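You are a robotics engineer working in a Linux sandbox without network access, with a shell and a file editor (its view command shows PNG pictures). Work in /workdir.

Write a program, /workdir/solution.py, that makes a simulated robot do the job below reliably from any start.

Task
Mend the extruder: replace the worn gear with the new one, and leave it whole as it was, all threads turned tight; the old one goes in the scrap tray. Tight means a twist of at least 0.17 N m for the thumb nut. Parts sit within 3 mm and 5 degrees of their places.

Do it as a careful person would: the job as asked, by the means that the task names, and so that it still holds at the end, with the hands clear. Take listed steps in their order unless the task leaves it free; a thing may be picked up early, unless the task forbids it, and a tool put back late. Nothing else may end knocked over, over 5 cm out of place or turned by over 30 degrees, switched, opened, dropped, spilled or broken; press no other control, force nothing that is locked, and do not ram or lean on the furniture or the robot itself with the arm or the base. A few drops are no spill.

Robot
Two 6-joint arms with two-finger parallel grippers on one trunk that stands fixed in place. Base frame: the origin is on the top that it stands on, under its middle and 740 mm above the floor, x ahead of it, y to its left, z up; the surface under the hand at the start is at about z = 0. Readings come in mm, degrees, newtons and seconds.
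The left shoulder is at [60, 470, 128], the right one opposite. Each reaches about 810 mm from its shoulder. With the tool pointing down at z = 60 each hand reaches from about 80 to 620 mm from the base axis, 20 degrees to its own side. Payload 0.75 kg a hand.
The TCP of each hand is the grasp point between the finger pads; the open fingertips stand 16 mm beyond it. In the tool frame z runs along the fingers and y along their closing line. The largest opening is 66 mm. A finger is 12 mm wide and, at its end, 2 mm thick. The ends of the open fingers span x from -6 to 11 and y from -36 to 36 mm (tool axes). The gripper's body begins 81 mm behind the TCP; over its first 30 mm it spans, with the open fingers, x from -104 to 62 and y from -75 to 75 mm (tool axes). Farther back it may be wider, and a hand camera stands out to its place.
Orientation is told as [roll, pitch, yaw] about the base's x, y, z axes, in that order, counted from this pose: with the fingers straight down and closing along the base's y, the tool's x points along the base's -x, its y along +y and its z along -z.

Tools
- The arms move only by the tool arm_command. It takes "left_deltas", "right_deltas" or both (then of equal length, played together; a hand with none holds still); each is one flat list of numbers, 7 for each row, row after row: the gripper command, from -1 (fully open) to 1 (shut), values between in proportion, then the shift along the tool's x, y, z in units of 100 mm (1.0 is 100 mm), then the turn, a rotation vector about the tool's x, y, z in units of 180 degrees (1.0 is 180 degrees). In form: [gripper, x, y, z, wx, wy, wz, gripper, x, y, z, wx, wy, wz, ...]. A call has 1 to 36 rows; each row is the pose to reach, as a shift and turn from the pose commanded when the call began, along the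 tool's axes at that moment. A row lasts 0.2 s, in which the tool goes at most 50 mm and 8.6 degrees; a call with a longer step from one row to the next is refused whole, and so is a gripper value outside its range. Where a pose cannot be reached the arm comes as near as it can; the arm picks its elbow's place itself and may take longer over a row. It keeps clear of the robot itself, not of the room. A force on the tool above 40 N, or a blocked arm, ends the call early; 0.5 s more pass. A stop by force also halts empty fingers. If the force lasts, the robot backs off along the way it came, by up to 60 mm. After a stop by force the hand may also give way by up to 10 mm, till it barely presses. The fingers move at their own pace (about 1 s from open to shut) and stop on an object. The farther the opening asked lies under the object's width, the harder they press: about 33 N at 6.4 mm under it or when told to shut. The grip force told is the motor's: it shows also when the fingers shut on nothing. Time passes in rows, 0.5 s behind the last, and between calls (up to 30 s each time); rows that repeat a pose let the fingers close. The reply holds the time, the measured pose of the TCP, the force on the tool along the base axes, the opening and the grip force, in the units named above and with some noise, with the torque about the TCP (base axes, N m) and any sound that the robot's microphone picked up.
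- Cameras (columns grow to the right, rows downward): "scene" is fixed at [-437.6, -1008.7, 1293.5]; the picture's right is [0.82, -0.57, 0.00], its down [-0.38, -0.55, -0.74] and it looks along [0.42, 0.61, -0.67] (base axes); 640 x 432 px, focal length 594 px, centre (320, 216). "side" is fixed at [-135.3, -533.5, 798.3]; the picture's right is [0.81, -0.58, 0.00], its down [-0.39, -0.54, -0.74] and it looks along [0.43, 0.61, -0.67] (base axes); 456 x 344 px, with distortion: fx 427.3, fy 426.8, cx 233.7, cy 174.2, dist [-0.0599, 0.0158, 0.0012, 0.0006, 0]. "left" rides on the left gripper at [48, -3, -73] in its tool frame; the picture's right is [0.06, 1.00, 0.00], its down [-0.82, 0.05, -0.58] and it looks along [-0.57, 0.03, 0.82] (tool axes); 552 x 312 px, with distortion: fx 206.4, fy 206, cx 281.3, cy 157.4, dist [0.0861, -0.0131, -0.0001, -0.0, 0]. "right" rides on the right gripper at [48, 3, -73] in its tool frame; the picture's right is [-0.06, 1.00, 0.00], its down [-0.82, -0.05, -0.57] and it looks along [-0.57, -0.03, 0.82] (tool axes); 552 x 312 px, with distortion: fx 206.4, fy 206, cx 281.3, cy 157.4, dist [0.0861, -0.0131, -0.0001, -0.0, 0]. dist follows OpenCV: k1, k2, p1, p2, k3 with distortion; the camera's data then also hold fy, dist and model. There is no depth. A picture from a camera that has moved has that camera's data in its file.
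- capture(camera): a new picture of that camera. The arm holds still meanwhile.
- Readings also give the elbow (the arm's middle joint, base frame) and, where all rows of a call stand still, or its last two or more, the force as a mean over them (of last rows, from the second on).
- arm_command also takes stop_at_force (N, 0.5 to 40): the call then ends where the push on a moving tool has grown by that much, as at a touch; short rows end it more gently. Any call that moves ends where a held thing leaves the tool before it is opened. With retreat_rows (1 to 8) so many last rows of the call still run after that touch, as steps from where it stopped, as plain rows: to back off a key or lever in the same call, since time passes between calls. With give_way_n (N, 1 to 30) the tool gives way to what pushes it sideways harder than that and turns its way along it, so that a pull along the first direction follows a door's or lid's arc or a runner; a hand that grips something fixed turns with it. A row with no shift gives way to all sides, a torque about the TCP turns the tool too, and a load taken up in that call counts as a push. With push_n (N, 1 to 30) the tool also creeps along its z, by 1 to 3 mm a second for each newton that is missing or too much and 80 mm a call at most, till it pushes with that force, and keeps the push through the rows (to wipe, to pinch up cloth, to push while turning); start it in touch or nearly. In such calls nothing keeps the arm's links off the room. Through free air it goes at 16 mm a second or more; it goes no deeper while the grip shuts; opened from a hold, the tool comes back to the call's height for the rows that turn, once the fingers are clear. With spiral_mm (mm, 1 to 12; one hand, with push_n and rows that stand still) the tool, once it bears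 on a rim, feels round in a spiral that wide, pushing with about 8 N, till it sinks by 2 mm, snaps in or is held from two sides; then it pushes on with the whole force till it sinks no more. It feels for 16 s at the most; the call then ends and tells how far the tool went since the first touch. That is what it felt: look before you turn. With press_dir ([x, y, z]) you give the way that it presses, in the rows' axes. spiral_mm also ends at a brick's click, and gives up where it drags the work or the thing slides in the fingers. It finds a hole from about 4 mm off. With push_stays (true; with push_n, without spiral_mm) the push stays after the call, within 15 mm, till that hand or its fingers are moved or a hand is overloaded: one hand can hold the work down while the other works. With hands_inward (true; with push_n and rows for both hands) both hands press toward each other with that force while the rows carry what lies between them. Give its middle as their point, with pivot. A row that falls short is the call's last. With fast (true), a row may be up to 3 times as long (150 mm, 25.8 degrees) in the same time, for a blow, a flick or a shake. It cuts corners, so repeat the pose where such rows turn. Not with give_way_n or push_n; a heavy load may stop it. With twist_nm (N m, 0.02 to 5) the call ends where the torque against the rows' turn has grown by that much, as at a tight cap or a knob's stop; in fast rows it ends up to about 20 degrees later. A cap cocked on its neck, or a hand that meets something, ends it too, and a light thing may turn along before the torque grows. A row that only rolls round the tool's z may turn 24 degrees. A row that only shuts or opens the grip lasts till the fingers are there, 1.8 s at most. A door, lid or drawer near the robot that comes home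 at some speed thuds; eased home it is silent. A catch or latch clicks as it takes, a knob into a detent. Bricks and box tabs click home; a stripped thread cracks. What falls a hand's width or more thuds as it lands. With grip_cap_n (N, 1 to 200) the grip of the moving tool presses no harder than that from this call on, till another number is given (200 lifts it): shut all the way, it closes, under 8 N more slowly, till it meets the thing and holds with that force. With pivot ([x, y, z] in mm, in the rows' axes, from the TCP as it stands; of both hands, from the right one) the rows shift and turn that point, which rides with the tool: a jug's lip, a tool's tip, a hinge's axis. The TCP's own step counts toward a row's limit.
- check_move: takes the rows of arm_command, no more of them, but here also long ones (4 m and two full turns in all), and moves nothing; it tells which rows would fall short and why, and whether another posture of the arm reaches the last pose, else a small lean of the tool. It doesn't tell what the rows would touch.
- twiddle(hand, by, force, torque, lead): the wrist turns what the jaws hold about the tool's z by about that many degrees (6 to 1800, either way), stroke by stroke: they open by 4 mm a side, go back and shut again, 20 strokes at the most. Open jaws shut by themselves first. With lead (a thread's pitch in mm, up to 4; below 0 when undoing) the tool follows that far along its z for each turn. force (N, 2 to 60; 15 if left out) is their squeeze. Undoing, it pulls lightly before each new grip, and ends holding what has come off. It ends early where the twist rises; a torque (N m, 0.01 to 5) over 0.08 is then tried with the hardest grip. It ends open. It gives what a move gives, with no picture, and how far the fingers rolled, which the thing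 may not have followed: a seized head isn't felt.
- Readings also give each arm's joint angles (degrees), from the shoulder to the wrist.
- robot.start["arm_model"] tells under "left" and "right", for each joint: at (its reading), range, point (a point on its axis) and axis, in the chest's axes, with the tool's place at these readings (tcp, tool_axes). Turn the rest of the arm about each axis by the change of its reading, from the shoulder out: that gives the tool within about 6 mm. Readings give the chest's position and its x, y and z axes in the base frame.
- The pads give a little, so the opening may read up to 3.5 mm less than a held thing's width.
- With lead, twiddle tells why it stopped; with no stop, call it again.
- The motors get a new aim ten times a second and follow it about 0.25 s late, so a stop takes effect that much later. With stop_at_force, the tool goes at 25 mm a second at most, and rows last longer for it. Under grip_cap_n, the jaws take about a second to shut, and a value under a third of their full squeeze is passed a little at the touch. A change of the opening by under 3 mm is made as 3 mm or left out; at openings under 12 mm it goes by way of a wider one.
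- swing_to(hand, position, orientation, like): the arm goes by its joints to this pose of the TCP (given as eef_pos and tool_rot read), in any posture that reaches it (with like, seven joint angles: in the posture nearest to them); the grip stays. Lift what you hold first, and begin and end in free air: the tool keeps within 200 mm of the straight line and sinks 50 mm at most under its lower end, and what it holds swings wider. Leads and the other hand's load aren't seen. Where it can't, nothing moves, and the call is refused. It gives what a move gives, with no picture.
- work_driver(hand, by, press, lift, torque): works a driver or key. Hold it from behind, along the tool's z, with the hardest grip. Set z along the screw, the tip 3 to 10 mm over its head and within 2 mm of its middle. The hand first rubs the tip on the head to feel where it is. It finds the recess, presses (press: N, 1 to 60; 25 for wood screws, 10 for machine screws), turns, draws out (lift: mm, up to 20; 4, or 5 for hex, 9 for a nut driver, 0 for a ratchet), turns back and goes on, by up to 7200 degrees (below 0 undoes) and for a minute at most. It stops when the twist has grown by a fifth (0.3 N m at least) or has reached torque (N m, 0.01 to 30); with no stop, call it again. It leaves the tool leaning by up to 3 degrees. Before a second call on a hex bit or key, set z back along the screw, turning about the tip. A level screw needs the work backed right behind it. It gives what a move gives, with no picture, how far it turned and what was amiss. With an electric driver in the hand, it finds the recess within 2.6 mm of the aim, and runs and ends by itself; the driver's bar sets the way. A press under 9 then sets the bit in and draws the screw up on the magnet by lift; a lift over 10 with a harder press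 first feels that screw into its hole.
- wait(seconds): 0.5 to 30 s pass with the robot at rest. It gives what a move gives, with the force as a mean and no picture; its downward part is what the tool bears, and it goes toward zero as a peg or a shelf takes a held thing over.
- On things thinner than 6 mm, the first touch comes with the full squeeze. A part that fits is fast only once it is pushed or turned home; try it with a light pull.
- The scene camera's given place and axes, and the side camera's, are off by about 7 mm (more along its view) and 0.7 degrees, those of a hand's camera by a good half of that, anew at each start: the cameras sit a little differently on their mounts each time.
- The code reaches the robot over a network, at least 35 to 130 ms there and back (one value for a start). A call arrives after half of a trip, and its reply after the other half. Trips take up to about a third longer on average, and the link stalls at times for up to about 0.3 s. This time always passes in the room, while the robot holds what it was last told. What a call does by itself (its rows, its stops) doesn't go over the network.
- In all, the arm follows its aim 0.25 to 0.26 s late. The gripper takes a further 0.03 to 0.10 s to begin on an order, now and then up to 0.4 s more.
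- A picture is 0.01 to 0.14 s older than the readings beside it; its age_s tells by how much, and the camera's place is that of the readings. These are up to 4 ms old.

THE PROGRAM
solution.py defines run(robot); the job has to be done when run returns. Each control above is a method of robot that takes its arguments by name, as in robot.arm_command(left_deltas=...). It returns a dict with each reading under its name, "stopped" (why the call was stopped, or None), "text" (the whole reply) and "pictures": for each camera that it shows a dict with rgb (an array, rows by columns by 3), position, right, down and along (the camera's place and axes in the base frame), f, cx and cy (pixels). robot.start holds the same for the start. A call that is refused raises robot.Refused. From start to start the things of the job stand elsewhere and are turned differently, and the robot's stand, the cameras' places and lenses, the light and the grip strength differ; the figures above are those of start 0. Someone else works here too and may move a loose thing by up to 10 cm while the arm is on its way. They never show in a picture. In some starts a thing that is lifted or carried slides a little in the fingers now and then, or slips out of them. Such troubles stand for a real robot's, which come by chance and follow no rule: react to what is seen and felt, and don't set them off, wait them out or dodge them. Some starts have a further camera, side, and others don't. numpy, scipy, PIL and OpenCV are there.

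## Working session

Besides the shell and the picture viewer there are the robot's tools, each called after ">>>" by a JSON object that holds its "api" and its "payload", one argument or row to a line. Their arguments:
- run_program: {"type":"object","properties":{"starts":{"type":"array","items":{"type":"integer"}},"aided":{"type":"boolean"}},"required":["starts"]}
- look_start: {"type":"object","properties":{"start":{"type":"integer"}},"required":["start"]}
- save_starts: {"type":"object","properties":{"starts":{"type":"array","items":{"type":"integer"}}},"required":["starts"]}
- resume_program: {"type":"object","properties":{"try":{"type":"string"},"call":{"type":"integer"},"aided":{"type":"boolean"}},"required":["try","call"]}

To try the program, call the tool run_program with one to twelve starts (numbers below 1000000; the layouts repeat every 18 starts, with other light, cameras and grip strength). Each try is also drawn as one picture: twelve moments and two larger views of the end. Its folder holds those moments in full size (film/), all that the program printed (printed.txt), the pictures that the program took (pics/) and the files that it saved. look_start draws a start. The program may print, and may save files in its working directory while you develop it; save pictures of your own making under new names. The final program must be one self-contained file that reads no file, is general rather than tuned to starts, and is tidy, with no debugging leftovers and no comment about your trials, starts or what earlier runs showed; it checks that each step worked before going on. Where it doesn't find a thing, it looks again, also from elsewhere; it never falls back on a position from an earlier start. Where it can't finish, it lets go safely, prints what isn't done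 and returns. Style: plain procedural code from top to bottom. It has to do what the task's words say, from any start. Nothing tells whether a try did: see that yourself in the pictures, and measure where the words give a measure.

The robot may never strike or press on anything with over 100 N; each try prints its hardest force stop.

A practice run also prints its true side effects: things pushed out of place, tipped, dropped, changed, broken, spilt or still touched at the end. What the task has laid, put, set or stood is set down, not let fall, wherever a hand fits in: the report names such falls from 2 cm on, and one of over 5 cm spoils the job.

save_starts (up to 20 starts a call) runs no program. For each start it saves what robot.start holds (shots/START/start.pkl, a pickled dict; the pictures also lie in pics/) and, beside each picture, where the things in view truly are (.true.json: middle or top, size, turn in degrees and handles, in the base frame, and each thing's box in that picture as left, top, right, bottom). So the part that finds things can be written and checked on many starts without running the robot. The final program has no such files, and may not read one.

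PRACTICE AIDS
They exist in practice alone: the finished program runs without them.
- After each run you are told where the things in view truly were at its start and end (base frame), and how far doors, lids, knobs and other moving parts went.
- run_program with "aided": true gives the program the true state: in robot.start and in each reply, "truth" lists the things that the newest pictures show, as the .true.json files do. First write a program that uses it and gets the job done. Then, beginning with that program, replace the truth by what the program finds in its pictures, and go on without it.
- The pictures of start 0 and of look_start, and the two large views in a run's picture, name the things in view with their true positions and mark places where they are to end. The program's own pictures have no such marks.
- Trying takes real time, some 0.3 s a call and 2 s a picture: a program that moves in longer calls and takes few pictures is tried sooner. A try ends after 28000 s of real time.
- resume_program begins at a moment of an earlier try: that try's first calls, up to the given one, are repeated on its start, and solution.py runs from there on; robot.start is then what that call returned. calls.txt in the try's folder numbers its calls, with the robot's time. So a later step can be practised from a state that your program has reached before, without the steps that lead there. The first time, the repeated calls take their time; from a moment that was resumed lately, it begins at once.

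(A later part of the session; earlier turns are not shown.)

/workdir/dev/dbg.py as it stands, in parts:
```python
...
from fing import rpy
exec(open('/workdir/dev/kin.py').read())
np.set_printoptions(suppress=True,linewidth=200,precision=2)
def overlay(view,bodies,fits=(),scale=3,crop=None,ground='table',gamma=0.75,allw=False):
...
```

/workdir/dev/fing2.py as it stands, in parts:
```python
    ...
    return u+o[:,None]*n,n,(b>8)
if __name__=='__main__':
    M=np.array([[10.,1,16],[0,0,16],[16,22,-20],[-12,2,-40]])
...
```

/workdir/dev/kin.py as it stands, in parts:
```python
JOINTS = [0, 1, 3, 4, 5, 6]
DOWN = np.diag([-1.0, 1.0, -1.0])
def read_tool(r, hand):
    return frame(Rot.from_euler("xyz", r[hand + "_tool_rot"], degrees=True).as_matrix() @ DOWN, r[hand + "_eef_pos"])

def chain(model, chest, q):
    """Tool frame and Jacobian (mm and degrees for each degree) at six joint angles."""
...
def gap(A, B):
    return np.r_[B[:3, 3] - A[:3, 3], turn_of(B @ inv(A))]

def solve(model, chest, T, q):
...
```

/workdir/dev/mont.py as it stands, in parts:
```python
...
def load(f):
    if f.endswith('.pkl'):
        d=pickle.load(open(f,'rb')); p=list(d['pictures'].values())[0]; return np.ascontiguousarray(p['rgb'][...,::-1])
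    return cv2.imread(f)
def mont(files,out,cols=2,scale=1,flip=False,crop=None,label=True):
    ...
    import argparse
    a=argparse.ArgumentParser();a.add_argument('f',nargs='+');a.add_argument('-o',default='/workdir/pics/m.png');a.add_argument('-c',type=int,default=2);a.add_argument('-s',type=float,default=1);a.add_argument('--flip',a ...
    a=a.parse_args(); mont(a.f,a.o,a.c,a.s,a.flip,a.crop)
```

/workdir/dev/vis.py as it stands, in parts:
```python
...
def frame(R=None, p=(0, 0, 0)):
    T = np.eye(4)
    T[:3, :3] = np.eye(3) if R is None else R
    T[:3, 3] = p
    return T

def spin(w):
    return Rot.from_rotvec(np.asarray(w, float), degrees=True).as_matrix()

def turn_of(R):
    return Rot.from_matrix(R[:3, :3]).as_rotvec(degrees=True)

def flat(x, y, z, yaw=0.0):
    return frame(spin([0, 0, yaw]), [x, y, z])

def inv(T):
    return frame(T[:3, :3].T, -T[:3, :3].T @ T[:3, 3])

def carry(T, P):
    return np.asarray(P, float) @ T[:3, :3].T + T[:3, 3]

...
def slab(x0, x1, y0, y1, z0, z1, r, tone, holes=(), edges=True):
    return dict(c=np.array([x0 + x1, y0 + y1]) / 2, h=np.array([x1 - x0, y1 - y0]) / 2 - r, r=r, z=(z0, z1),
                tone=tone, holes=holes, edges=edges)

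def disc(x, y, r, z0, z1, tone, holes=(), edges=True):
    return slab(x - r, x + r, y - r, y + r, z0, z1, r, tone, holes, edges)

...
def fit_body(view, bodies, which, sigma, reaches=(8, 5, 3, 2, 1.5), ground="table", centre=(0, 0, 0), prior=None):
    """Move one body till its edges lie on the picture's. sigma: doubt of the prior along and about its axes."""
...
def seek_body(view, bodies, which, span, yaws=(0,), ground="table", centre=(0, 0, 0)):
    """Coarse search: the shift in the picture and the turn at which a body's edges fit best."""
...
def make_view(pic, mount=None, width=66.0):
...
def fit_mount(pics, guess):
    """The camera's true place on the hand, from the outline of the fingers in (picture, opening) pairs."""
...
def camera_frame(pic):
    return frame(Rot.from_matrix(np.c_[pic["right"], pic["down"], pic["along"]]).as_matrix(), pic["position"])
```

```bash
cd /workdir; cat > dev/parts.py <<'E'
# ---------------------------------------------------------------- the extruder
# Every part is drawn where it sits in the whole extruder: x along the base plate, z up from the table.

STUD_A, STUD_B, SHAFT, PIN, POST = (-66.0, 0.0), (42.0, 16.0), (-25.1, 0.0), (6.8, 0.0), (42.0, -16.0)
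FRAME = [slab(-89.7, 89.7, -51.8, 51.8, 0, 9.6, 0.01, "base"), slab(-79.8, 65.8, -28.4, 28.4, 49.5, 55.2, 0.01, "deck"),
         slab(-72, 60, -20, 20, 9.6, 49.5, 0.01, "base", edges=False)]
SHAPES = {
    "knob": [disc(*SHAFT, 13.55, 90.2, 107.5, "green")],
    "nut A": [disc(*STUD_A, 11.55, 86, 98.9, "brass")],
    "nut B": [disc(*STUD_B, 11.55, 86, 98.9, "brass")],
    "cover": [slab(-78.1, 56.1, -26.1, 26.1, 80.2, 86, 8.5, "orange", [(*PIN, 13.8)])],
    "lever": [slab(33, 51, -50, 26, 67, 79, 5.5, "blue")],
    "worn gear": [disc(*PIN, 22.5, 57.5, 65.5, "brown", edges=False), disc(*PIN, 7, 65.5, 79, "brown", edges=False)],
    "new gear": [disc(*PIN, 22.5, 57.5, 65.5, "white"), disc(*PIN, 7, 65.5, 79, "brass")],
}
E
cat > dev/arm.py <<'E'
# ---------------------------------------------------------------- the arms

from types import SimpleNamespace
S = SimpleNamespace()
TIP = 16.3
STIFF = np.array([1e9, 4.0, 4.0, 1e9, 2.5, 1e9])
PLAY = np.array([0.15, 0.35, 0.28, 0.1, 0.14, 0.1])

def begin(robot):
    S.robot, S.now, S.chest = robot, dict(robot.start), np.array(robot.start["chest position"])
    S.arm = {}
    for hand in ("left", "right"):
        S.arm[hand] = SimpleNamespace(model=robot.start["arm_model"][hand], bias=np.zeros(6), grip=-1.0, held=None,
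                                      aim=read_tool(S.now, hand), mount=None)

def joints(hand):
    return solve(S.arm[hand].model, S.chest, read_tool(S.now, hand), np.array(S.now[hand + "_joint angles"])[JOINTS])

def tool(hand):
    """Where the tool truly is, as far as the last look tells."""
    arm = S.arm[hand]
    return chain(arm.model, S.chest, joints(hand) + arm.bias)[0]

def width(hand):
    return S.now[hand + "_width"]

def call(hand, name, **kw):
    reply = getattr(S.robot, name)(**kw)
    S.now.update(reply)
    trace(hand, name, kw, reply)
    return reply

def play(hand, poses, **kw):
    """Run rows through poses given as the arm reads them."""
    arm = S.arm[hand]
    for k in range(0, len(poses), 36):
        rows = []
        for T in poses[k:k + 36]:
            D = inv(arm.aim) @ T
            rows += [arm.grip, *(D[:3, 3] / 100), *(turn_of(D) / 180)]
        reply = call(hand, "arm_command", **{hand + "_deltas": [float(v) for v in rows]}, **kw)
        arm.aim = T
        if reply["stopped"] or "push_n" in kw or "give_way_n" in kw:
            arm.aim = read_tool(S.now, hand)
            break
    return reply

def as_read(hand, T):
    arm = S.arm[hand]
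    return chain(arm.model, S.chest, solve(arm.model, S.chest, T, joints(hand) + arm.bias) - arm.bias)[0]

def steps(A, B, mm, degrees=7.0):
    g = gap(A, B)
    n = int(max(np.linalg.norm(g[:3]) / mm, np.linalg.norm(g[3:]) / degrees)) + 1
    return [frame(spin(g[3:] * t) @ A[:3, :3], A[:3, 3] + g[:3] * t) for t in np.arange(1, n + 1) / n]

def move(hand, T, mm=30.0, **kw):
    path = steps(S.arm[hand].aim, as_read(hand, T), mm)
    return play(hand, path + path[-1:], **kw)

def lag(hand):
    """How far each motor's aim lies ahead of its joint, from the torque that it tells."""
    J = chain(S.arm[hand].model, S.chest, joints(hand))[1]
    F = np.array(S.now[hand + "_wrist_force"])
    M = np.array(S.now[hand + "_moment"]) + np.cross([0, 0, 0.2], F)
    return -(np.degrees(J[:3]).T @ F / 1000 + J[3:].T @ M) / STIFF

def settle(hand, T, tol=0.5, tol_z=1.0, tries=10):
    """Work the joints through their friction till the tool stands at T."""
    arm = S.arm[hand]
    for _ in range(tries):
        g = gap(tool(hand), T)
        if np.hypot(*g[:2]) < tol and abs(g[2]) < tol_z and np.abs(g[3:]).max() < 0.8:
            return True
        q = joints(hand)
        J = chain(arm.model, S.chest, q + arm.bias)[1]
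        weight = np.array([1, 1, 0.6, 0.8, 0.8, 1.0])
        A = J * weight[:, None]
        want = np.linalg.solve(A.T @ A + np.diag([0.3, 1.5, 1.0, 0.1, 0.1, 0.01]), A.T @ (weight * g))
        ahead = np.where(STIFF < 10, PLAY * np.clip(want / 0.08, -1, 1) - lag(hand), 0)
        c = solve(arm.model, S.chest, arm.aim, q)
        play(hand, [chain(arm.model, S.chest, c + want + 0.7 * ahead)[0]] * 3)
    return False

def open_to(hand, mm, **kw):
    arm = S.arm[hand]
    arm.grip = float(np.clip(1 - mm / 33.0, -1, 1))
    return play(hand, [arm.aim], **kw)

def picture(hand):
    return S.robot.capture(camera=hand)["pictures"][hand]

def calibrate(hand):
    arm = S.arm[hand]
    pics = [(S.robot.start["pictures"][hand], S.robot.start[hand + "_width"])]
    arm.mount, good = fit_mount(pics, inv(read_tool(S.robot.start, hand)) @ camera_frame(pics[0][0]))

def whole():
    return FRAME + [s for name in S.fitted for s in SHAPES[name]]

def look(hand, span=12, yaws=(0,), doubt=(3.0, 1.5)):
    """Take a picture and correct the arm's readings by where it shows the extruder."""
    arm = S.arm[hand]
    view = make_view(picture(hand), arm.mount, width(hand))
    T = inv(tool(hand) @ arm.mount) @ S.place
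    bodies = [(whole(), T)]
    if arm.held:
        bodies.append((SHAPES[arm.held], inv(arm.mount) @ arm.hold))
    centre = carry(inv(S.place), tool(hand)[:3, 3])
    bodies[0] = (whole(), seek_body(view, bodies, 0, span, yaws, centre=centre)[0])
    fit = fit_body(view, bodies, 0, [doubt[0]] * 3 + [doubt[1]] * 3, (5, 3, 2, 1.5), centre=centre, prior=T)
    true = S.place @ inv(fit["T"]) @ inv(arm.mount)
    note(hand, "look", view, [fit], gap(tool(hand), true))
    if fit["good"] > 0.45 and fit["count"] > 30:
        q = joints(hand)
        arm.bias = solve(arm.model, S.chest, true, q + arm.bias) - q
    return view

def upright(x, y, tip_z, yaw):
    """The tool pointing down, in the extruder's frame."""
    return flat(x, y, tip_z + TIP, yaw) @ frame(DOWN)
E
cat > dev/hooks.py <<'E'
import pickle as _pk
_n = [0, 0]
np.set_printoptions(suppress=True, linewidth=220, precision=1)
def trace(hand, name, kw, r):
    _n[0] += 1
    k = {a: b for a, b in kw.items() if 'deltas' not in a}
    t = carry(inv(S.place), tool(hand)[:3, 3] + TIP * tool(hand)[:3, 2]) if getattr(S, 'place', None) is not None else tool(hand)[:3, 3]
    extra = [l for l in r['text'].split('\n') if not l.startswith(('left_', 'right_', 'time', 'chest', 'left joints', 'right joints'))]
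    print(f"#{_n[0]} {hand[0]} {name[:4]} tip", t, 'F', r[hand + '_wrist_force'], 'Mz', r[hand + '_moment'][2], 'w', r[hand + '_width'], r[hand + '_grip_force'], k or '', r['stopped'] or '', extra or '')
def note(hand, tag, view, fits, extra=None):
    _n[1] += 1
    print(f'  v{_n[1]} {tag}', [(round(float(f['good']), 2), f['count']) for f in fits], extra if extra is not None else '')
    a = S.arm[hand]
    _pk.dump(dict(tag=tag, hand=hand, pic=view['pic'], mount=a.mount, width=width(hand), read=read_tool(S.now, hand), tool=tool(hand), place=getattr(S, 'place', None), fitted=list(S.fitted), held=a.held, hold=getattr(a, 'hold', None),
                  fits=[{k: (v if k != 'e' else dict(P=v['P'])) for k, v in f.items() if k in ('T', 'e', 'hit', 'good', 'count', 'sd')} for f in fits]), open(f'v{_n[1]:03d}.pkl', 'wb'))
_picture = picture
def picture(hand):
    _n[0] += 1
    return _picture(hand)
E
cat > dev/show.py <<'E'
import sys;sys.path.insert(0,'/workdir/dev')
from dbg import *;from mont import mont
import argparse,glob
def getv(run,k):
    d=pickle.load(open(glob.glob(f'/workdir/runs/{int(run):03d}_*')[0]+f'/v{k:03d}.pkl','rb'));v=make_view(d['pic'],d['mount'],d['width']);v['d']=d;return v
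if __name__=='__main__':
    a=argparse.ArgumentParser();a.add_argument('run');a.add_argument('k',type=int,nargs='+');a.add_argument('-c',type=int,default=3);a.add_argument('-s',type=int,default=2);a.add_argument('--crop',type=int,nargs=4,default=(130,0,430,190));a.add_argument('--raw',action='store_true')
    a=a.parse_args();ims=[]
    for k in a.k:
        v=getv(a.run,k);im=np.ascontiguousarray(overlay(v,[],[] if a.raw else v['d']['fits'],a.s,a.crop));cv2.putText(im,f"{k} {v['d']['tag']}",(3,14),0,.5,(0,255,255),1);ims.append(im)
    mont(ims,'/workdir/pics/m.png',min(a.c,len(ims)))
E
cat > dev/x1.py <<'E'
def servo(hand, T, n=2):
    for _ in range(n):
        move(hand, S.place @ T); look(hand)
    settle(hand, S.place @ T); look(hand)
def run(robot):
    begin(robot); h = 'left'; calibrate(h)
    ex = [t for t in robot.start['truth'] if t['name'] == 'extruder'][0]
    S.place = flat(*ex['centre'][:2], 0, ex['yaw']); S.fitted = ['knob', 'nut A', 'nut B', 'cover', 'lever', 'worn gear']
    move('right', flat(280, -280, 250) @ frame(DOWN))
    move(h, S.place @ upright(0, 0, 150, 90)); look(h, 45, (-6, -3, 0, 3, 6), (10, 4))
    open_to(h, 42)
    servo(h, upright(*SHAFT, 115, 90), 1)
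    move(h, S.place @ upright(*SHAFT, 96, 90), 6); settle(h, S.place @ upright(*SHAFT, 94, 90)); look(h)
    open_to(h, 0); look(h)
    for z in (97, 100, 104, 108, 114, 125):
        move(h, S.place @ upright(*SHAFT, z, 90), 3)
    S.fitted.remove('knob'); S.arm[h].held = 'knob'; S.arm[h].hold = inv(upright(*SHAFT, 94, 90)); look(h)
    P = (-70, -95)
    move(h, S.place @ upright(*P, 125, 90)); move(h, S.place @ upright(*P, 25, 90)); look(h)
    move(h, S.place @ upright(*P, -8, 90), 3, stop_at_force=4); look(h)
    open_to(h, 42); S.arm[h].held = None
    move(h, S.place @ upright(*P, 40, 90)); look(h)
    move(h, S.place @ upright(*P, 125, 90)); open_to(h, 36)
    servo(h, upright(*STUD_A, 108, 90), 1)
    move(h, S.place @ upright(*STUD_A, 91, 90), 6); settle(h, S.place @ upright(*STUD_A, 88.5, 90)); look(h)
    for i in range(4):
        r = call(h, 'twiddle', hand=h, by=-720, lead=-1.0, force=30); S.arm[h].aim = read_tool(S.now, h); print(r[h + '_tool_rot'])
        look(h)
E
cat > dev/build.sh <<'E'
#!/bin/bash
cd /workdir; cat dev/vis.py dev/kin.py dev/parts.py dev/arm.py dev/hooks.py "$@" > solution.py; python3 -m py_compile solution.py
E
chmod +x dev/build.sh; dev/build.sh dev/x1.py
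```

```text
(no output)
```

>>> {"api": "run_program", "payload": {
  "starts": [0],
  "aided": true
}}

```text
start 0: the program crashed; ended at 61 s after 56 calls; force stops 0; side effects: none; picture: runs/009_start0/film.png
truly, at the start (base frame, mm): extruder middle [242.0, 126.0, 50.0], turned -50.0 degrees; new gear middle [309.0, 370.0, 15.0], turned -112.0 degrees; idler lever middle [254.0, 93.0, 73.0], turned -50.0 degrees; extruder cover middle [235.0, 135.0, 83.0], turned -50.0 degrees; thumb nut middle [200.0, 177.0, 93.0], turned -50.0 degrees; thumb nut middle [281.0, 104.0, 92.0], turned -50.0 degrees; feed knob middle [226.0, 146.0, 99.0], turned -50.0 degrees; worn gear middle [246.0, 121.0, 68.0], turned -50.0 degrees; extruder tray top [404.0, -216.0, 4.0], turned -99.0 degrees; scrap tray middle [404.0, -216.0, 8.0], turned -99.0 degrees; extruder spares tray middle [309.0, 370.0, 8.0], turned -112.0 degrees; extruder leaflet middle [579.0, 141.0, 133.0], turned -95.0 degrees
truly, at the end (base frame, mm): extruder middle [242.0, 126.0, 50.0], turned -50.0 degrees; new gear middle [309.0, 370.0, 15.0], turned -112.0 degrees; idler lever middle [254.0, 93.0, 73.0], turned -50.0 degrees; extruder cover middle [235.0, 135.0, 83.0], turned -50.0 degrees; thumb nut middle [200.0, 177.0, 93.0], turned -50.0 degrees; thumb nut middle [281.0, 104.0, 92.0], turned -50.0 degrees; feed knob middle [127.0, 118.0, 9.0], turned -50.0 degrees; worn gear middle [246.0, 121.0, 68.0], turned -50.0 degrees; extruder tray top [404.0, -216.0, 4.0], turned -99.0 degrees; extruder spares tray middle [309.0, 370.0, 8.0], turned -112.0 degrees; scrap tray middle [404.0, -216.0, 8.0], turned -99.0 degrees; extruder leaflet middle [579.0, 141.0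, 133.0], turned -95.0 degrees
n the row's line, as far along as the tool got ["stopped in row 11 (left hand): the force on the tool changed by as much as was asked; the commanded pose now lies on the row's line, as far along as the tool got"]
  v8 look [(0.76, 56)] [-0.9 -0.4  1.1 -0.2  0.  -0. ]
#33 l arm_ tip [-67.1 -92.9   4.6] F [0.3, -2.3, 0.5] Mz 0.0 w 41.9 0.1   
#34 l arm_ tip [-74.3 -91.   32.2] F [0.6, 0.2, -7.1] Mz -0.03 w 41.9 0.1   
  v9 look [(0.74, 90)] [ 0.6  0.5 -1.5  0.3 -0.  -0.1]
#36 l arm_ tip [-74.4 -93.7 118.7] F [0.1, -0.3, -6.2] Mz -0.04 w 41.9 0.2   
#37 l arm_ tip [-74.3 -94.  120.2] F [1.6, -6.7, -1.2] Mz 0.0 w 35.8 0.2   
#38 l arm_ tip [-67.8  -1.9 107.4] F [3.7, -9.6, 1.7] Mz -0.01 w 35.8 0.1   
  v10 look [(0.8, 172)] [-0.7 -0.6  0.3  0.  -0.5  0. ]
#40 l arm_ tip [-66.6   0.8 107.7] F [-0.3, -1.9, -1.4] Mz 0.01 w 35.8 0.0   
#41 l arm_ tip [-65.3   0.6 107.3] F [4.6, -8.5, 0.8] Mz 0.02 w 35.8 0.1   
#42 l arm_ tip [-65.8  -0.5 107.3] F [3.5, -7.8, 0.2] Mz -0.02 w 35.8 0.0   
#43 l arm_ tip [-66.   -0.6 107.7] F [3.9, -7.8, -1.6] Mz 0.01 w 35.8 0.0   
#44 l arm_ tip [-66.5  -0.4 107.6] F [0.9, -2.4, -3.4] Mz 0.06 w 35.8 0.0   
#45 l arm_ tip [-66.5   0.2 108.1] F [1.7, -2.4, -3.0] Mz 0.0 w 35.8 0.0   
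#46 l arm_ tip [-65.    0.6 107.8] F [2.1, -4.0, 0.7] Mz 0.01 w 35.8 0.0   
#47 l arm_ tip [-65.1   0.7 107.8] F [2.0, -3.6, -0.8] Mz -0.02 w 35.8 0.1   
#48 l arm_ tip [-66.7   1.  108. ] F [0.5, 0.9, -2.6] Mz 0.01 w 35.8 0.1   
#49 l arm_ tip [-66.7   0.3 108. ] F [0.1, 0.2, -0.4] Mz -0.03 w 35.8 0.1   
  v11 look [(0.74, 164)] [-0.1  0.1  0.2 -0.1  0.2 -0.1]
#51 l arm_ tip [-66.5  -0.6  94.4] F [1.0, -1.1, 5.7] Mz 0.0 w 35.8 0.1   
#52 l arm_ tip [-66.   -0.8  88.9] F [0.3, -0.7, 4.4] Mz 0.0 w 35.8 0.0   
#53 l arm_ tip [-65.9  -0.9  88. ] F [0.4, -2.4, 3.4] Mz -0.04 w 35.8 0.0   
#54 l arm_ tip [-66.2  -0.6  87.6] F [2.4, -7.0, -0.3] Mz 0.0 w 35.8 0.1   
#55 l arm_ tip [-66.    0.5  88.1] F [3.0, -8.7, -1.0] Mz 0.02 w 35.8 0.0   
  v12 look [(0.6, 175)] [ 0.2  0.  -0.1  0.2 -0.3 -0. ]
Traceback (most recent call last):
  File "solution.py", line 526, in run
    r = call(h, 'twiddle', hand=h, by=-720, lead=-1.0, force=30); S.arm[h].aim = read_tool(S.now, h); print(r[h + '_tool_rot'])
TypeError: call() got multiple values for argument 'hand'
```

```bash
cd /workdir && ls && ls dev runs && cat dev/build.sh && wc -l dev/*.py
```

```text
__pycache__
dev
lay.py
pics
runs
shots
solution.py
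start0
dev:
S6.pkl
arm.py
avg.py
base.py
build.sh
bundle.py
dbg.py
fing.pkl
fing.py
fing2.py
hooks.py
kin.py
mont.py
p1.pkl
parts.py
plot.py
show.py
t1.py
t2.py
t3.py
t4.py
t5.py
vis.py
x1.py

runs:
002_start1
003_start0
004_start0
005_start0
006_start0
007_start0
008_start0
009_start0
#!/bin/bash
cd /workdir; cat dev/vis.py dev/kin.py dev/parts.py dev/arm.py dev/hooks.py "$@" > solution.py; python3 -m py_compile solution.py
  121 dev/arm.py
   17 dev/avg.py
   30 dev/base.py
   36 dev/bundle.py
   32 dev/dbg.py
   22 dev/fing.py
   70 dev/fing2.py
   19 dev/hooks.py
   29 dev/kin.py
   22 dev/mont.py
   15 dev/parts.py
   15 dev/plot.py
   11 dev/show.py
   15 dev/t1.py
   21 dev/t2.py
   16 dev/t3.py
   16 dev/t4.py
   10 dev/t5.py
  315 dev/vis.py
   28 dev/x1.py
  860 total
```

```bash
cd /workdir && cat dev/vis.py
```

```text
import numpy as np, cv2
from scipy.ndimage import gaussian_filter1d
from scipy.spatial.transform import Rotation as Rot

# ---------------------------------------------------------------- frames

def frame(R=None, p=(0, 0, 0)):
    T = np.eye(4)
    T[:3, :3] = np.eye(3) if R is None else R
    T[:3, 3] = p
    return T

def spin(w):
    return Rot.from_rotvec(np.asarray(w, float), degrees=True).as_matrix()

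def turn_of(R):
    return Rot.from_matrix(R[:3, :3]).as_rotvec(degrees=True)

def flat(x, y, z, yaw=0.0):
    return frame(spin([0, 0, yaw]), [x, y, z])

def inv(T):
    return frame(T[:3, :3].T, -T[:3, :3].T @ T[:3, 3])

def carry(T, P):
    return np.asarray(P, float) @ T[:3, :3].T + T[:3, 3]

def unit(v):
    return v / (np.linalg.norm(v, axis=-1, keepdims=True) + 1e-12)

def pixels(pic, xy):
    k1, k2, p1, p2, k3 = pic.get("dist", (0, 0, 0, 0, 0))
    x, y = xy[..., 0], xy[..., 1]
    r2 = np.minimum(x * x + y * y, 3.0)
    k = 1 + r2 * (k1 + r2 * (k2 + r2 * k3))
    u = x * k + 2 * p1 * x * y + p2 * (r2 + 2 * x * x)
    v = y * k + p1 * (r2 + 2 * y * y) + 2 * p2 * x * y
    return np.stack([pic["f"] * u + pic["cx"], pic.get("fy", pic["f"]) * v + pic["cy"]], -1)

def plane(Q):
    return Q[..., :2] / np.maximum(Q[..., 2:], 5.0)

def sample(img, uv):
    uv = uv.astype(np.float32)
    return cv2.remap(img, uv[..., 0], uv[..., 1], cv2.INTER_LINEAR, borderMode=cv2.BORDER_REPLICATE)

# ---------------------------------------------------------------- shapes

TONES = {"table": (170, 140, 100), "base": (55, 56, 60), "deck": (80, 80, 84), "black": (20, 20, 20),
         "orange": (185, 85, 28), "green": (45, 125, 50), "brass": (170, 125, 40), "blue": (35, 70, 150),
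         "steel": (150, 148, 148), "white": (195, 188, 182), "brown": (70, 55, 38), "tray": (105, 105, 110),
         "red": (165, 35, 35)}

def slab(x0, x1, y0, y1, z0, z1, r, tone, holes=(), edges=True):
    return dict(c=np.array([x0 + x1, y0 + y1]) / 2, h=np.array([x1 - x0, y1 - y0]) / 2 - r, r=r, z=(z0, z1),
                tone=tone, holes=holes, edges=edges)

def disc(x, y, r, z0, z1, tone, holes=(), edges=True):
    return slab(x - r, x + r, y - r, y + r, z0, z1, r, tone, holes, edges)

def inside(s, xy):
    q = np.maximum(np.abs(xy - s["c"]) - s["h"], 0)
    ok = (q * q).sum(-1) <= s["r"] ** 2
    for x, y, r in s["holes"]:
        ok &= (xy[..., 0] - x) ** 2 + (xy[..., 1] - y) ** 2 > r * r
    return ok

def rim_pattern(s, gap):
    """Places round a slab: the corner or side that each lies on, and its outward normal."""
    place, normal = [], []
    for k in range(4):
        corner = np.array([(1, 1), (-1, 1), (-1, -1), (1, -1)][k], float)
        before = np.array([(1, -1), (1, 1), (-1, 1), (-1, -1)][k], float)
        n = int(np.linalg.norm((corner - before) * s["h"]) / gap)
        for t in (np.arange(n) + 0.5) / max(n, 1):
            place.append(before + t * (corner - before))
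            normal.append(k * np.pi / 2)
        n = int(round(s["r"] * np.pi / 2 / gap * 1.5))
        for t in (np.arange(n) + 0.5) / max(n, 1):
            place.append(corner)
            normal.append((k + t) * np.pi / 2)
    return np.array(place).reshape(-1, 2), np.c_[np.cos(normal), np.sin(normal)]

def outline(s, eye, gap, like=None):
    like = like or s
    place, normal = rim_pattern(like, gap)
    rings = [(s["c"] + place * s["h"] + s["r"] * normal, normal)]
    for (x, y, r), (_, _, r0) in zip(s["holes"], like["holes"]):
        a = np.linspace(0, 2 * np.pi, int(9 * r0 / gap) + 4, endpoint=False)
        n = np.c_[np.cos(a), np.sin(a)]
        rings.append(([x, y] + r * n, n))
    P, D = [], []
    for xy, n in rings:
        for z in s["z"]:
            P.append(np.c_[xy, np.full(len(xy), z)])
            D.append(np.c_[-n[:, 1], n[:, 0], np.zeros(len(n))])
    count = int((like["z"][1] - like["z"][0]) / gap * 1.5)
    zs = np.linspace(*s["z"], count + 2)[1:-1]
    for corner in {tuple(np.array(k) * (like["h"] > 0.01)) for k in ((1, 1), (-1, 1), (-1, -1), (1, -1))}:
        c = s["c"] + corner * s["h"]
        d = eye[:2] - c
        for side in (-1, 1):
            a = np.arctan2(d[1], d[0]) + side * np.arccos(min(1, s["r"] / (np.hypot(*d) + 1e-9)))
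            P.append(np.c_[np.tile(c + s["r"] * np.array([np.cos(a), np.sin(a)]), (count, 1)), zs])
            D.append(np.tile([0, 0, 1.0], (count, 1)))
    return np.vstack(P), np.vstack(D)

def cast(bodies, xy):
    """Which face each sight line meets first: twice the slab's number, plus one for its side; -2 for none."""
    rays = np.c_[xy, np.ones(len(xy))]
    best, label, k = np.full(len(xy), 1e9), np.full(len(xy), -2), 0
    for shape, T in bodies:
        eye, d = inv(T)[:3, 3], rays @ T[:3, :3]
        dz = np.where(np.abs(d[:, 2]) < 1e-6, 1e-6, d[:, 2])
        for s in shape:
            mid = np.r_[s["c"], np.mean(s["z"])] - eye
            reach = np.linalg.norm(np.r_[s["h"] + s["r"], (s["z"][1] - s["z"][0]) / 2])
            near = np.flatnonzero(np.linalg.norm(np.cross(unit(d), mid), axis=1) < reach)
            zs = np.linspace(s["z"][1], s["z"][0], int((s["z"][1] - s["z"][0]) / 1.5) + 2)
            t = (zs - eye[2]) / dz[near, None]
            t = np.where(inside(s, eye[:2] + t[..., None] * d[near, None, :2]) & (t > 0), t, 1e9)
            first, depth = t.argmin(1), t.min(1)
            hit = depth < best[near]
            best[near[hit]], label[near[hit]] = depth[hit], 2 * k + (first[hit] > 0)
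            k += 1
    return label

def model_edges(view, bodies, which, ground="table", gap=None, keep=False):
    """The clean, visible edges of one body, with the colour step that each should show."""
    shape, T = bodies[which]
    pic, eye = view["pic"], inv(T)[:3, 3]
    px = 1.0 / pic["f"]
    slabs = [s for b, _ in bodies for s in b]
    first = sum(len(b) for b, _ in bodies[:which])
    P, D, own = [], [], []
    for k, s in enumerate(shape):
        if s["edges"]:
            g = gap or 4.5 * px * np.linalg.norm(np.r_[s["c"], s["z"][1]] - eye)
            p, d = outline(s, eye, g)
            P.append(p), D.append(d), own.append(np.full(len(p), first + k))
    P, D, own = np.vstack(P), np.vstack(D), np.concatenate(own)
    index = np.arange(len(P))
    Q = carry(T, P)
    xy = plane(Q)
    along = unit(plane(carry(T, P + 0.05 * D)) - xy)
    n = np.c_[along[:, 1], -along[:, 0]]
    ok = (Q[:, 2] > 20) & (np.abs(xy) < 1.5).all(1)
    ok &= sample(view["free"], pixels(pic, xy)[None])[0] > 0.99
    index, P, own, xy, n = index[ok], P[ok], own[ok], xy[ok], n[ok]
    probes = np.array([-2.4, -0.5, 0.5, 2.4])
    L = cast(bodies, (xy[:, None] + probes[:, None] * px * n[:, None]).reshape(-1, 2)).reshape(-1, 4)
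    tone = np.log(np.array([TONES[s["tone"]] for s in slabs] + [TONES[ground]], float))
    look = tone[L // 2] - 0.4 * (L % 2)[..., None]
    step = look[:, 2] - look[:, 1]
    ok = (L[:, 1] != L[:, 2]) & ((L[:, 1] // 2 == own) | (L[:, 2] // 2 == own))
    ok &= (np.abs(look[:, 0] - look[:, 1]).max(1) < 0.1) & (np.abs(look[:, 3] - look[:, 2]).max(1) < 0.1)
    ok &= np.linalg.norm(step, axis=1) > 0.5
    return dict(P=P[ok], n=n[ok], step=step[ok], own=own[ok] - first, index=index[ok], faces=L[ok])

def edge_scores(view, xy, n, step, offsets):
    pic = view["pic"]
    along = np.c_[-n[:, 1], n[:, 0]] / pic["f"]
    line = xy[:, None] + offsets[:, None] * n[:, None] / pic["f"]
    profile = np.mean([sample(view["rgb"], pixels(pic, line + k * along[:, None])) for k in (-1, 0, 1)], 0)
    dx = offsets[1] - offsets[0]
    slope = gaussian_filter1d(profile, 0.6 / dx, axis=1, order=1, mode="nearest") / dx
    g = slope / (profile + 12)
    grey = g.mean(2, keepdims=True)
    g = g - 0.55 * grey
    want = unit(step - 0.55 * step.mean(1, keepdims=True))
    match = (g * want[:, None]).sum(2)
    score = np.maximum(match, 0) ** 2 / (np.linalg.norm(g, axis=2) + 1e-6)
    return score * sample(view["free"], pixels(pic, line)), slope, profile

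def find_edges(view, xy, n, step, reach):
    """For each model edge, how far along its normal (px) the picture has it, and how clearly."""
    offsets = np.arange(-reach - 2.5, reach + 2.51, 0.25)
    score, slope, profile = edge_scores(view, xy, n, step, offsets)
    rows = np.arange(len(xy))
    i = (np.sqrt(score) * np.exp(-0.5 * (offsets / (1.2 * reach)) ** 2))[:, 10:-10].argmax(1) + 10
    strength = score[rows, i]
    seen = unit(profile[rows, i + 6] - profile[rows, i - 6])
    rise = (slope * seen[:, None]).sum(2)
    j = i - 4 + rise[rows[:, None], i[:, None] + np.arange(-4, 5)].argmax(1)
    a, b, c = rise[rows, j - 2], rise[rows, j], rise[rows, j + 2]
    shift = offsets[j] + 0.25 * np.clip((a - c) / np.minimum(a - 2 * b + c, -1e-6), -1, 1)
    weight = np.clip((strength - 0.02) / 0.05, 0, 1) * np.clip(b / 12, 0, 1) * (np.abs(j - i) < 4)
    return shift, weight

def nudge(T, x, centre):
    R = spin(x[3:])
    return T @ frame(R, centre - R @ centre + x[:3])

def fit_body(view, bodies, which, sigma, reaches=(8, 5, 3, 2, 1.5), ground="table", centre=(0, 0, 0), prior=None):
    """Move one body till its edges lie on the picture's. sigma: doubt of the prior along and about its axes."""
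    shape, T0 = bodies[which]
    bodies, f, centre = list(bodies), view["pic"]["f"], np.array(centre, float)
    x = np.zeros(6)
    if prior is not None:
        change = inv(prior) @ T0
        x, T0 = np.r_[carry(change, centre) - centre, turn_of(change)], prior
    W = np.diag(1 / np.array(sigma, float) ** 2)
    out = dict(T=nudge(T0, x, centre), good=0.0, count=0, sd=np.array(sigma, float))
    for reach in reaches:
        bodies[which] = (shape, nudge(T0, x, centre))
        e = model_edges(view, bodies, which, ground)
        if len(e["P"]) < 8:
            return dict(out, good=0.0, count=0)
        across = lambda y: f * (plane(carry(nudge(T0, y, centre), e["P"])) * e["n"]).sum(1)
        shift, weight = find_edges(view, plane(carry(bodies[which][1], e["P"])), e["n"], e["step"], reach)
        target = across(x) + shift
        J = np.array([(across(x + 0.01 * d) - across(x)) / 0.01 for d in np.eye(6)]).T
        for scale in np.geomspace(reach, max(0.4, reach / 5), 6):
            r = target - across(x)
            w = weight / (1 + (r / scale) ** 2) ** 2 / max(0.6, scale) ** 2
            H = J.T @ (J * w[:, None]) + W
            x = x + np.linalg.solve(H, J.T @ (w * r) - W @ x)
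        r = target - across(x)
        hit = (np.abs(r) < 0.8) & (weight > 0.2)
        out = dict(T=nudge(T0, x, centre), good=hit.mean(), count=int(hit.sum()), x=x,
                   sd=np.sqrt(np.diag(np.linalg.inv(H))), e=e, r=r, hit=hit, weight=weight)
    return out

def seek_body(view, bodies, which, span, yaws=(0,), ground="table", centre=(0, 0, 0)):
    """Coarse search: the shift in the picture and the turn at which a body's edges fit best."""
    shape, T0 = bodies[which]
    bodies, pic, centre = list(bodies), view["pic"], np.array(centre, float)
    best = (-1.0, T0)
    soft = cv2.GaussianBlur(view["log"], (0, 0), 1.3)
    soft = soft - 0.55 * soft.mean(2, keepdims=True)
    grad = np.stack([cv2.Sobel(soft, cv2.CV_32F, 1, 0), cv2.Sobel(soft, cv2.CV_32F, 0, 1)], 2) / 8
    grad = grad * view["free"][..., None, None]
    grad = (grad / (np.sqrt((grad ** 2).sum((2, 3), keepdims=True)) + 0.03)).reshape(*soft.shape[:2], 6)
    grad = np.pad(grad, ((span, span), (span, span), (0, 0)))
    for yaw in yaws:
        T = nudge(T0, np.array([0, 0, 0, 0, 0, yaw], float), centre)
        bodies[which] = (shape, T)
        e = model_edges(view, bodies, which, ground)
        if len(e["P"]) < 8:
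            continue
        uv = np.round(pixels(pic, plane(carry(T, e["P"])))).astype(int)
        want = unit(e["step"] - 0.55 * e["step"].mean(1, keepdims=True))
        want = (e["n"][:, :, None] * want[:, None]).reshape(-1, 6).astype(np.float32)
        score = sum(np.maximum(grad[v:v + 2 * span + 1, u:u + 2 * span + 1] @ w, 0) ** 2
                    for (u, v), w in zip(uv, want)) / (len(uv) + 10)
        v, u = np.unravel_index(score.argmax(), score.shape)
        if score[v, u] > best[0]:
            mid = carry(T, e["P"]).mean(0)
            xy = plane(mid)
            scale = (pixels(pic, xy + 0.001) - pixels(pic, xy - 0.001)) / 0.002
            best = (score[v, u], frame(p=np.r_[(np.array([u, v]) - span) / scale * mid[2], 0]) @ T)
    return best[1], best[0]

FINGER = np.array([[8.75, 0.1, 16.4], [-1.3, -0.1, 16.0], [15.55, 16.7, -19.3], [-18.15, 4.6, -29.1]])

def make_view(pic, mount=None, width=66.0):
    rgb = np.asarray(pic["rgb"], np.float32)
    free = np.zeros(rgb.shape[:2], np.uint8)
    free[3:-3, 3:-3] = 1
    if mount is not None:
        for side in (-1, 1):
            a, b, c, d = FINGER * [1, side, 1] + [0, side * width / 2, 0]
            hub = np.array([21, side * (width / 2 + 8), -38.0])
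            path = [b + 1.4 * (d - b), b, a, a + 0.8 * (c - a), hub, hub + [0, side * 45, 0]]
            path = np.vstack([np.linspace(p, q, 12) for p, q in zip(path, path[1:])])
            uv = np.clip(pixels(pic, plane(carry(inv(mount), path))), -900, 1500)
            edge = pic["cx"] + side * 900
            uv = np.vstack([uv, [edge, uv[-1, 1]], [edge, 900], [uv[0, 0], 900]])
            cv2.fillPoly(free, [np.round(uv).astype(np.int32)], 0)
        free = cv2.erode(free, np.ones((5, 5), np.uint8))
    return dict(pic=pic, rgb=rgb, log=np.log(rgb + 12), free=free.astype(np.float32))

def finger_edges(width):
    P, D, out = [], [], []
    for side in (-1, 1):
        V = FINGER * [1, side, 1] + [0, side * width / 2, 0]
        for a, b, t, sign in ((0, 2, np.linspace(0.04, 0.7, 22), side), (0, 1, np.linspace(0.15, 0.85, 10), -side),
                              (1, 3, np.linspace(0.04, 0.8, 26), -side)):
            P.append(V[a] + t[:, None] * (V[b] - V[a]))
            D.append(np.tile(sign * unit(V[b] - V[a]), (len(t), 1)))
    return np.vstack(P), np.vstack(D)

def fit_mount(pics, guess):
    """The camera's true place on the hand, from the outline of the fingers in (picture, opening) pairs."""
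    views = [(make_view(pic), *finger_edges(width)) for pic, width in pics]
    W = np.diag(1 / np.array([4, 4, 4, 0.5, 0.5, 0.5]) ** 2)
    seen = lambda x, P: plane(carry(inv(nudge(guess, x, np.zeros(3))), P))
    step = np.tile([1.8, 1.6, 1.3], (len(views[0][1]), 1))

    def normals(x, P, D):
        along = unit(seen(x, P + 0.05 * D) - seen(x, P))
        return np.c_[along[:, 1], -along[:, 0]]

    view, P, D = views[0]
    f, n, x = view["pic"]["f"], normals(np.zeros(6), P, D), np.zeros(6)
    offsets = np.arange(-60, 60.1, 0.5)
    score = gaussian_filter1d(np.sqrt(edge_scores(view, seen(x, P), n, step, offsets)[0]), 3, axis=1)
    grid = np.stack(np.meshgrid(*[np.arange(-12, 12.1, 1.0)] * 3), -1).reshape(-1, 3)
    Q = carry(inv(guess), P)
    shift = f * ((plane(Q - grid[:, None]) - plane(Q)) * n).sum(2)
    x[:3] = grid[score[np.arange(len(P)), np.clip(np.round(2 * shift + 120), 0, 240).astype(int)].sum(1).argmax()]
    for reach in (4, 3, 2, 1.5):
        normal = [normals(x, P, D) for _, P, D in views]
        across = lambda y: np.concatenate([f * (seen(y, P) * n).sum(1) for (_, P, _), n in zip(views, normal)])
        shift, weight = np.hstack([find_edges(v, seen(x, P), n, step, reach) for (v, P, _), n in zip(views, normal)])
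        target = across(x) + shift
        J = np.array([(across(x + 0.01 * d) - across(x)) / 0.01 for d in np.eye(6)]).T
        for scale in np.geomspace(reach, 0.4, 5):
            r = target - across(x)
            w = weight / (1 + (r / scale) ** 2) ** 2 / 0.3 ** 2
            x = x + np.linalg.solve(J.T @ (J * w[:, None]) + W, J.T @ (w * r) - W @ x)
    return nudge(guess, x, np.zeros(3)), np.mean((np.abs(target - across(x)) < 0.6) & (weight > 0.2))

def camera_frame(pic):
    return frame(Rot.from_matrix(np.c_[pic["right"], pic["down"], pic["along"]]).as_matrix(), pic["position"])
```

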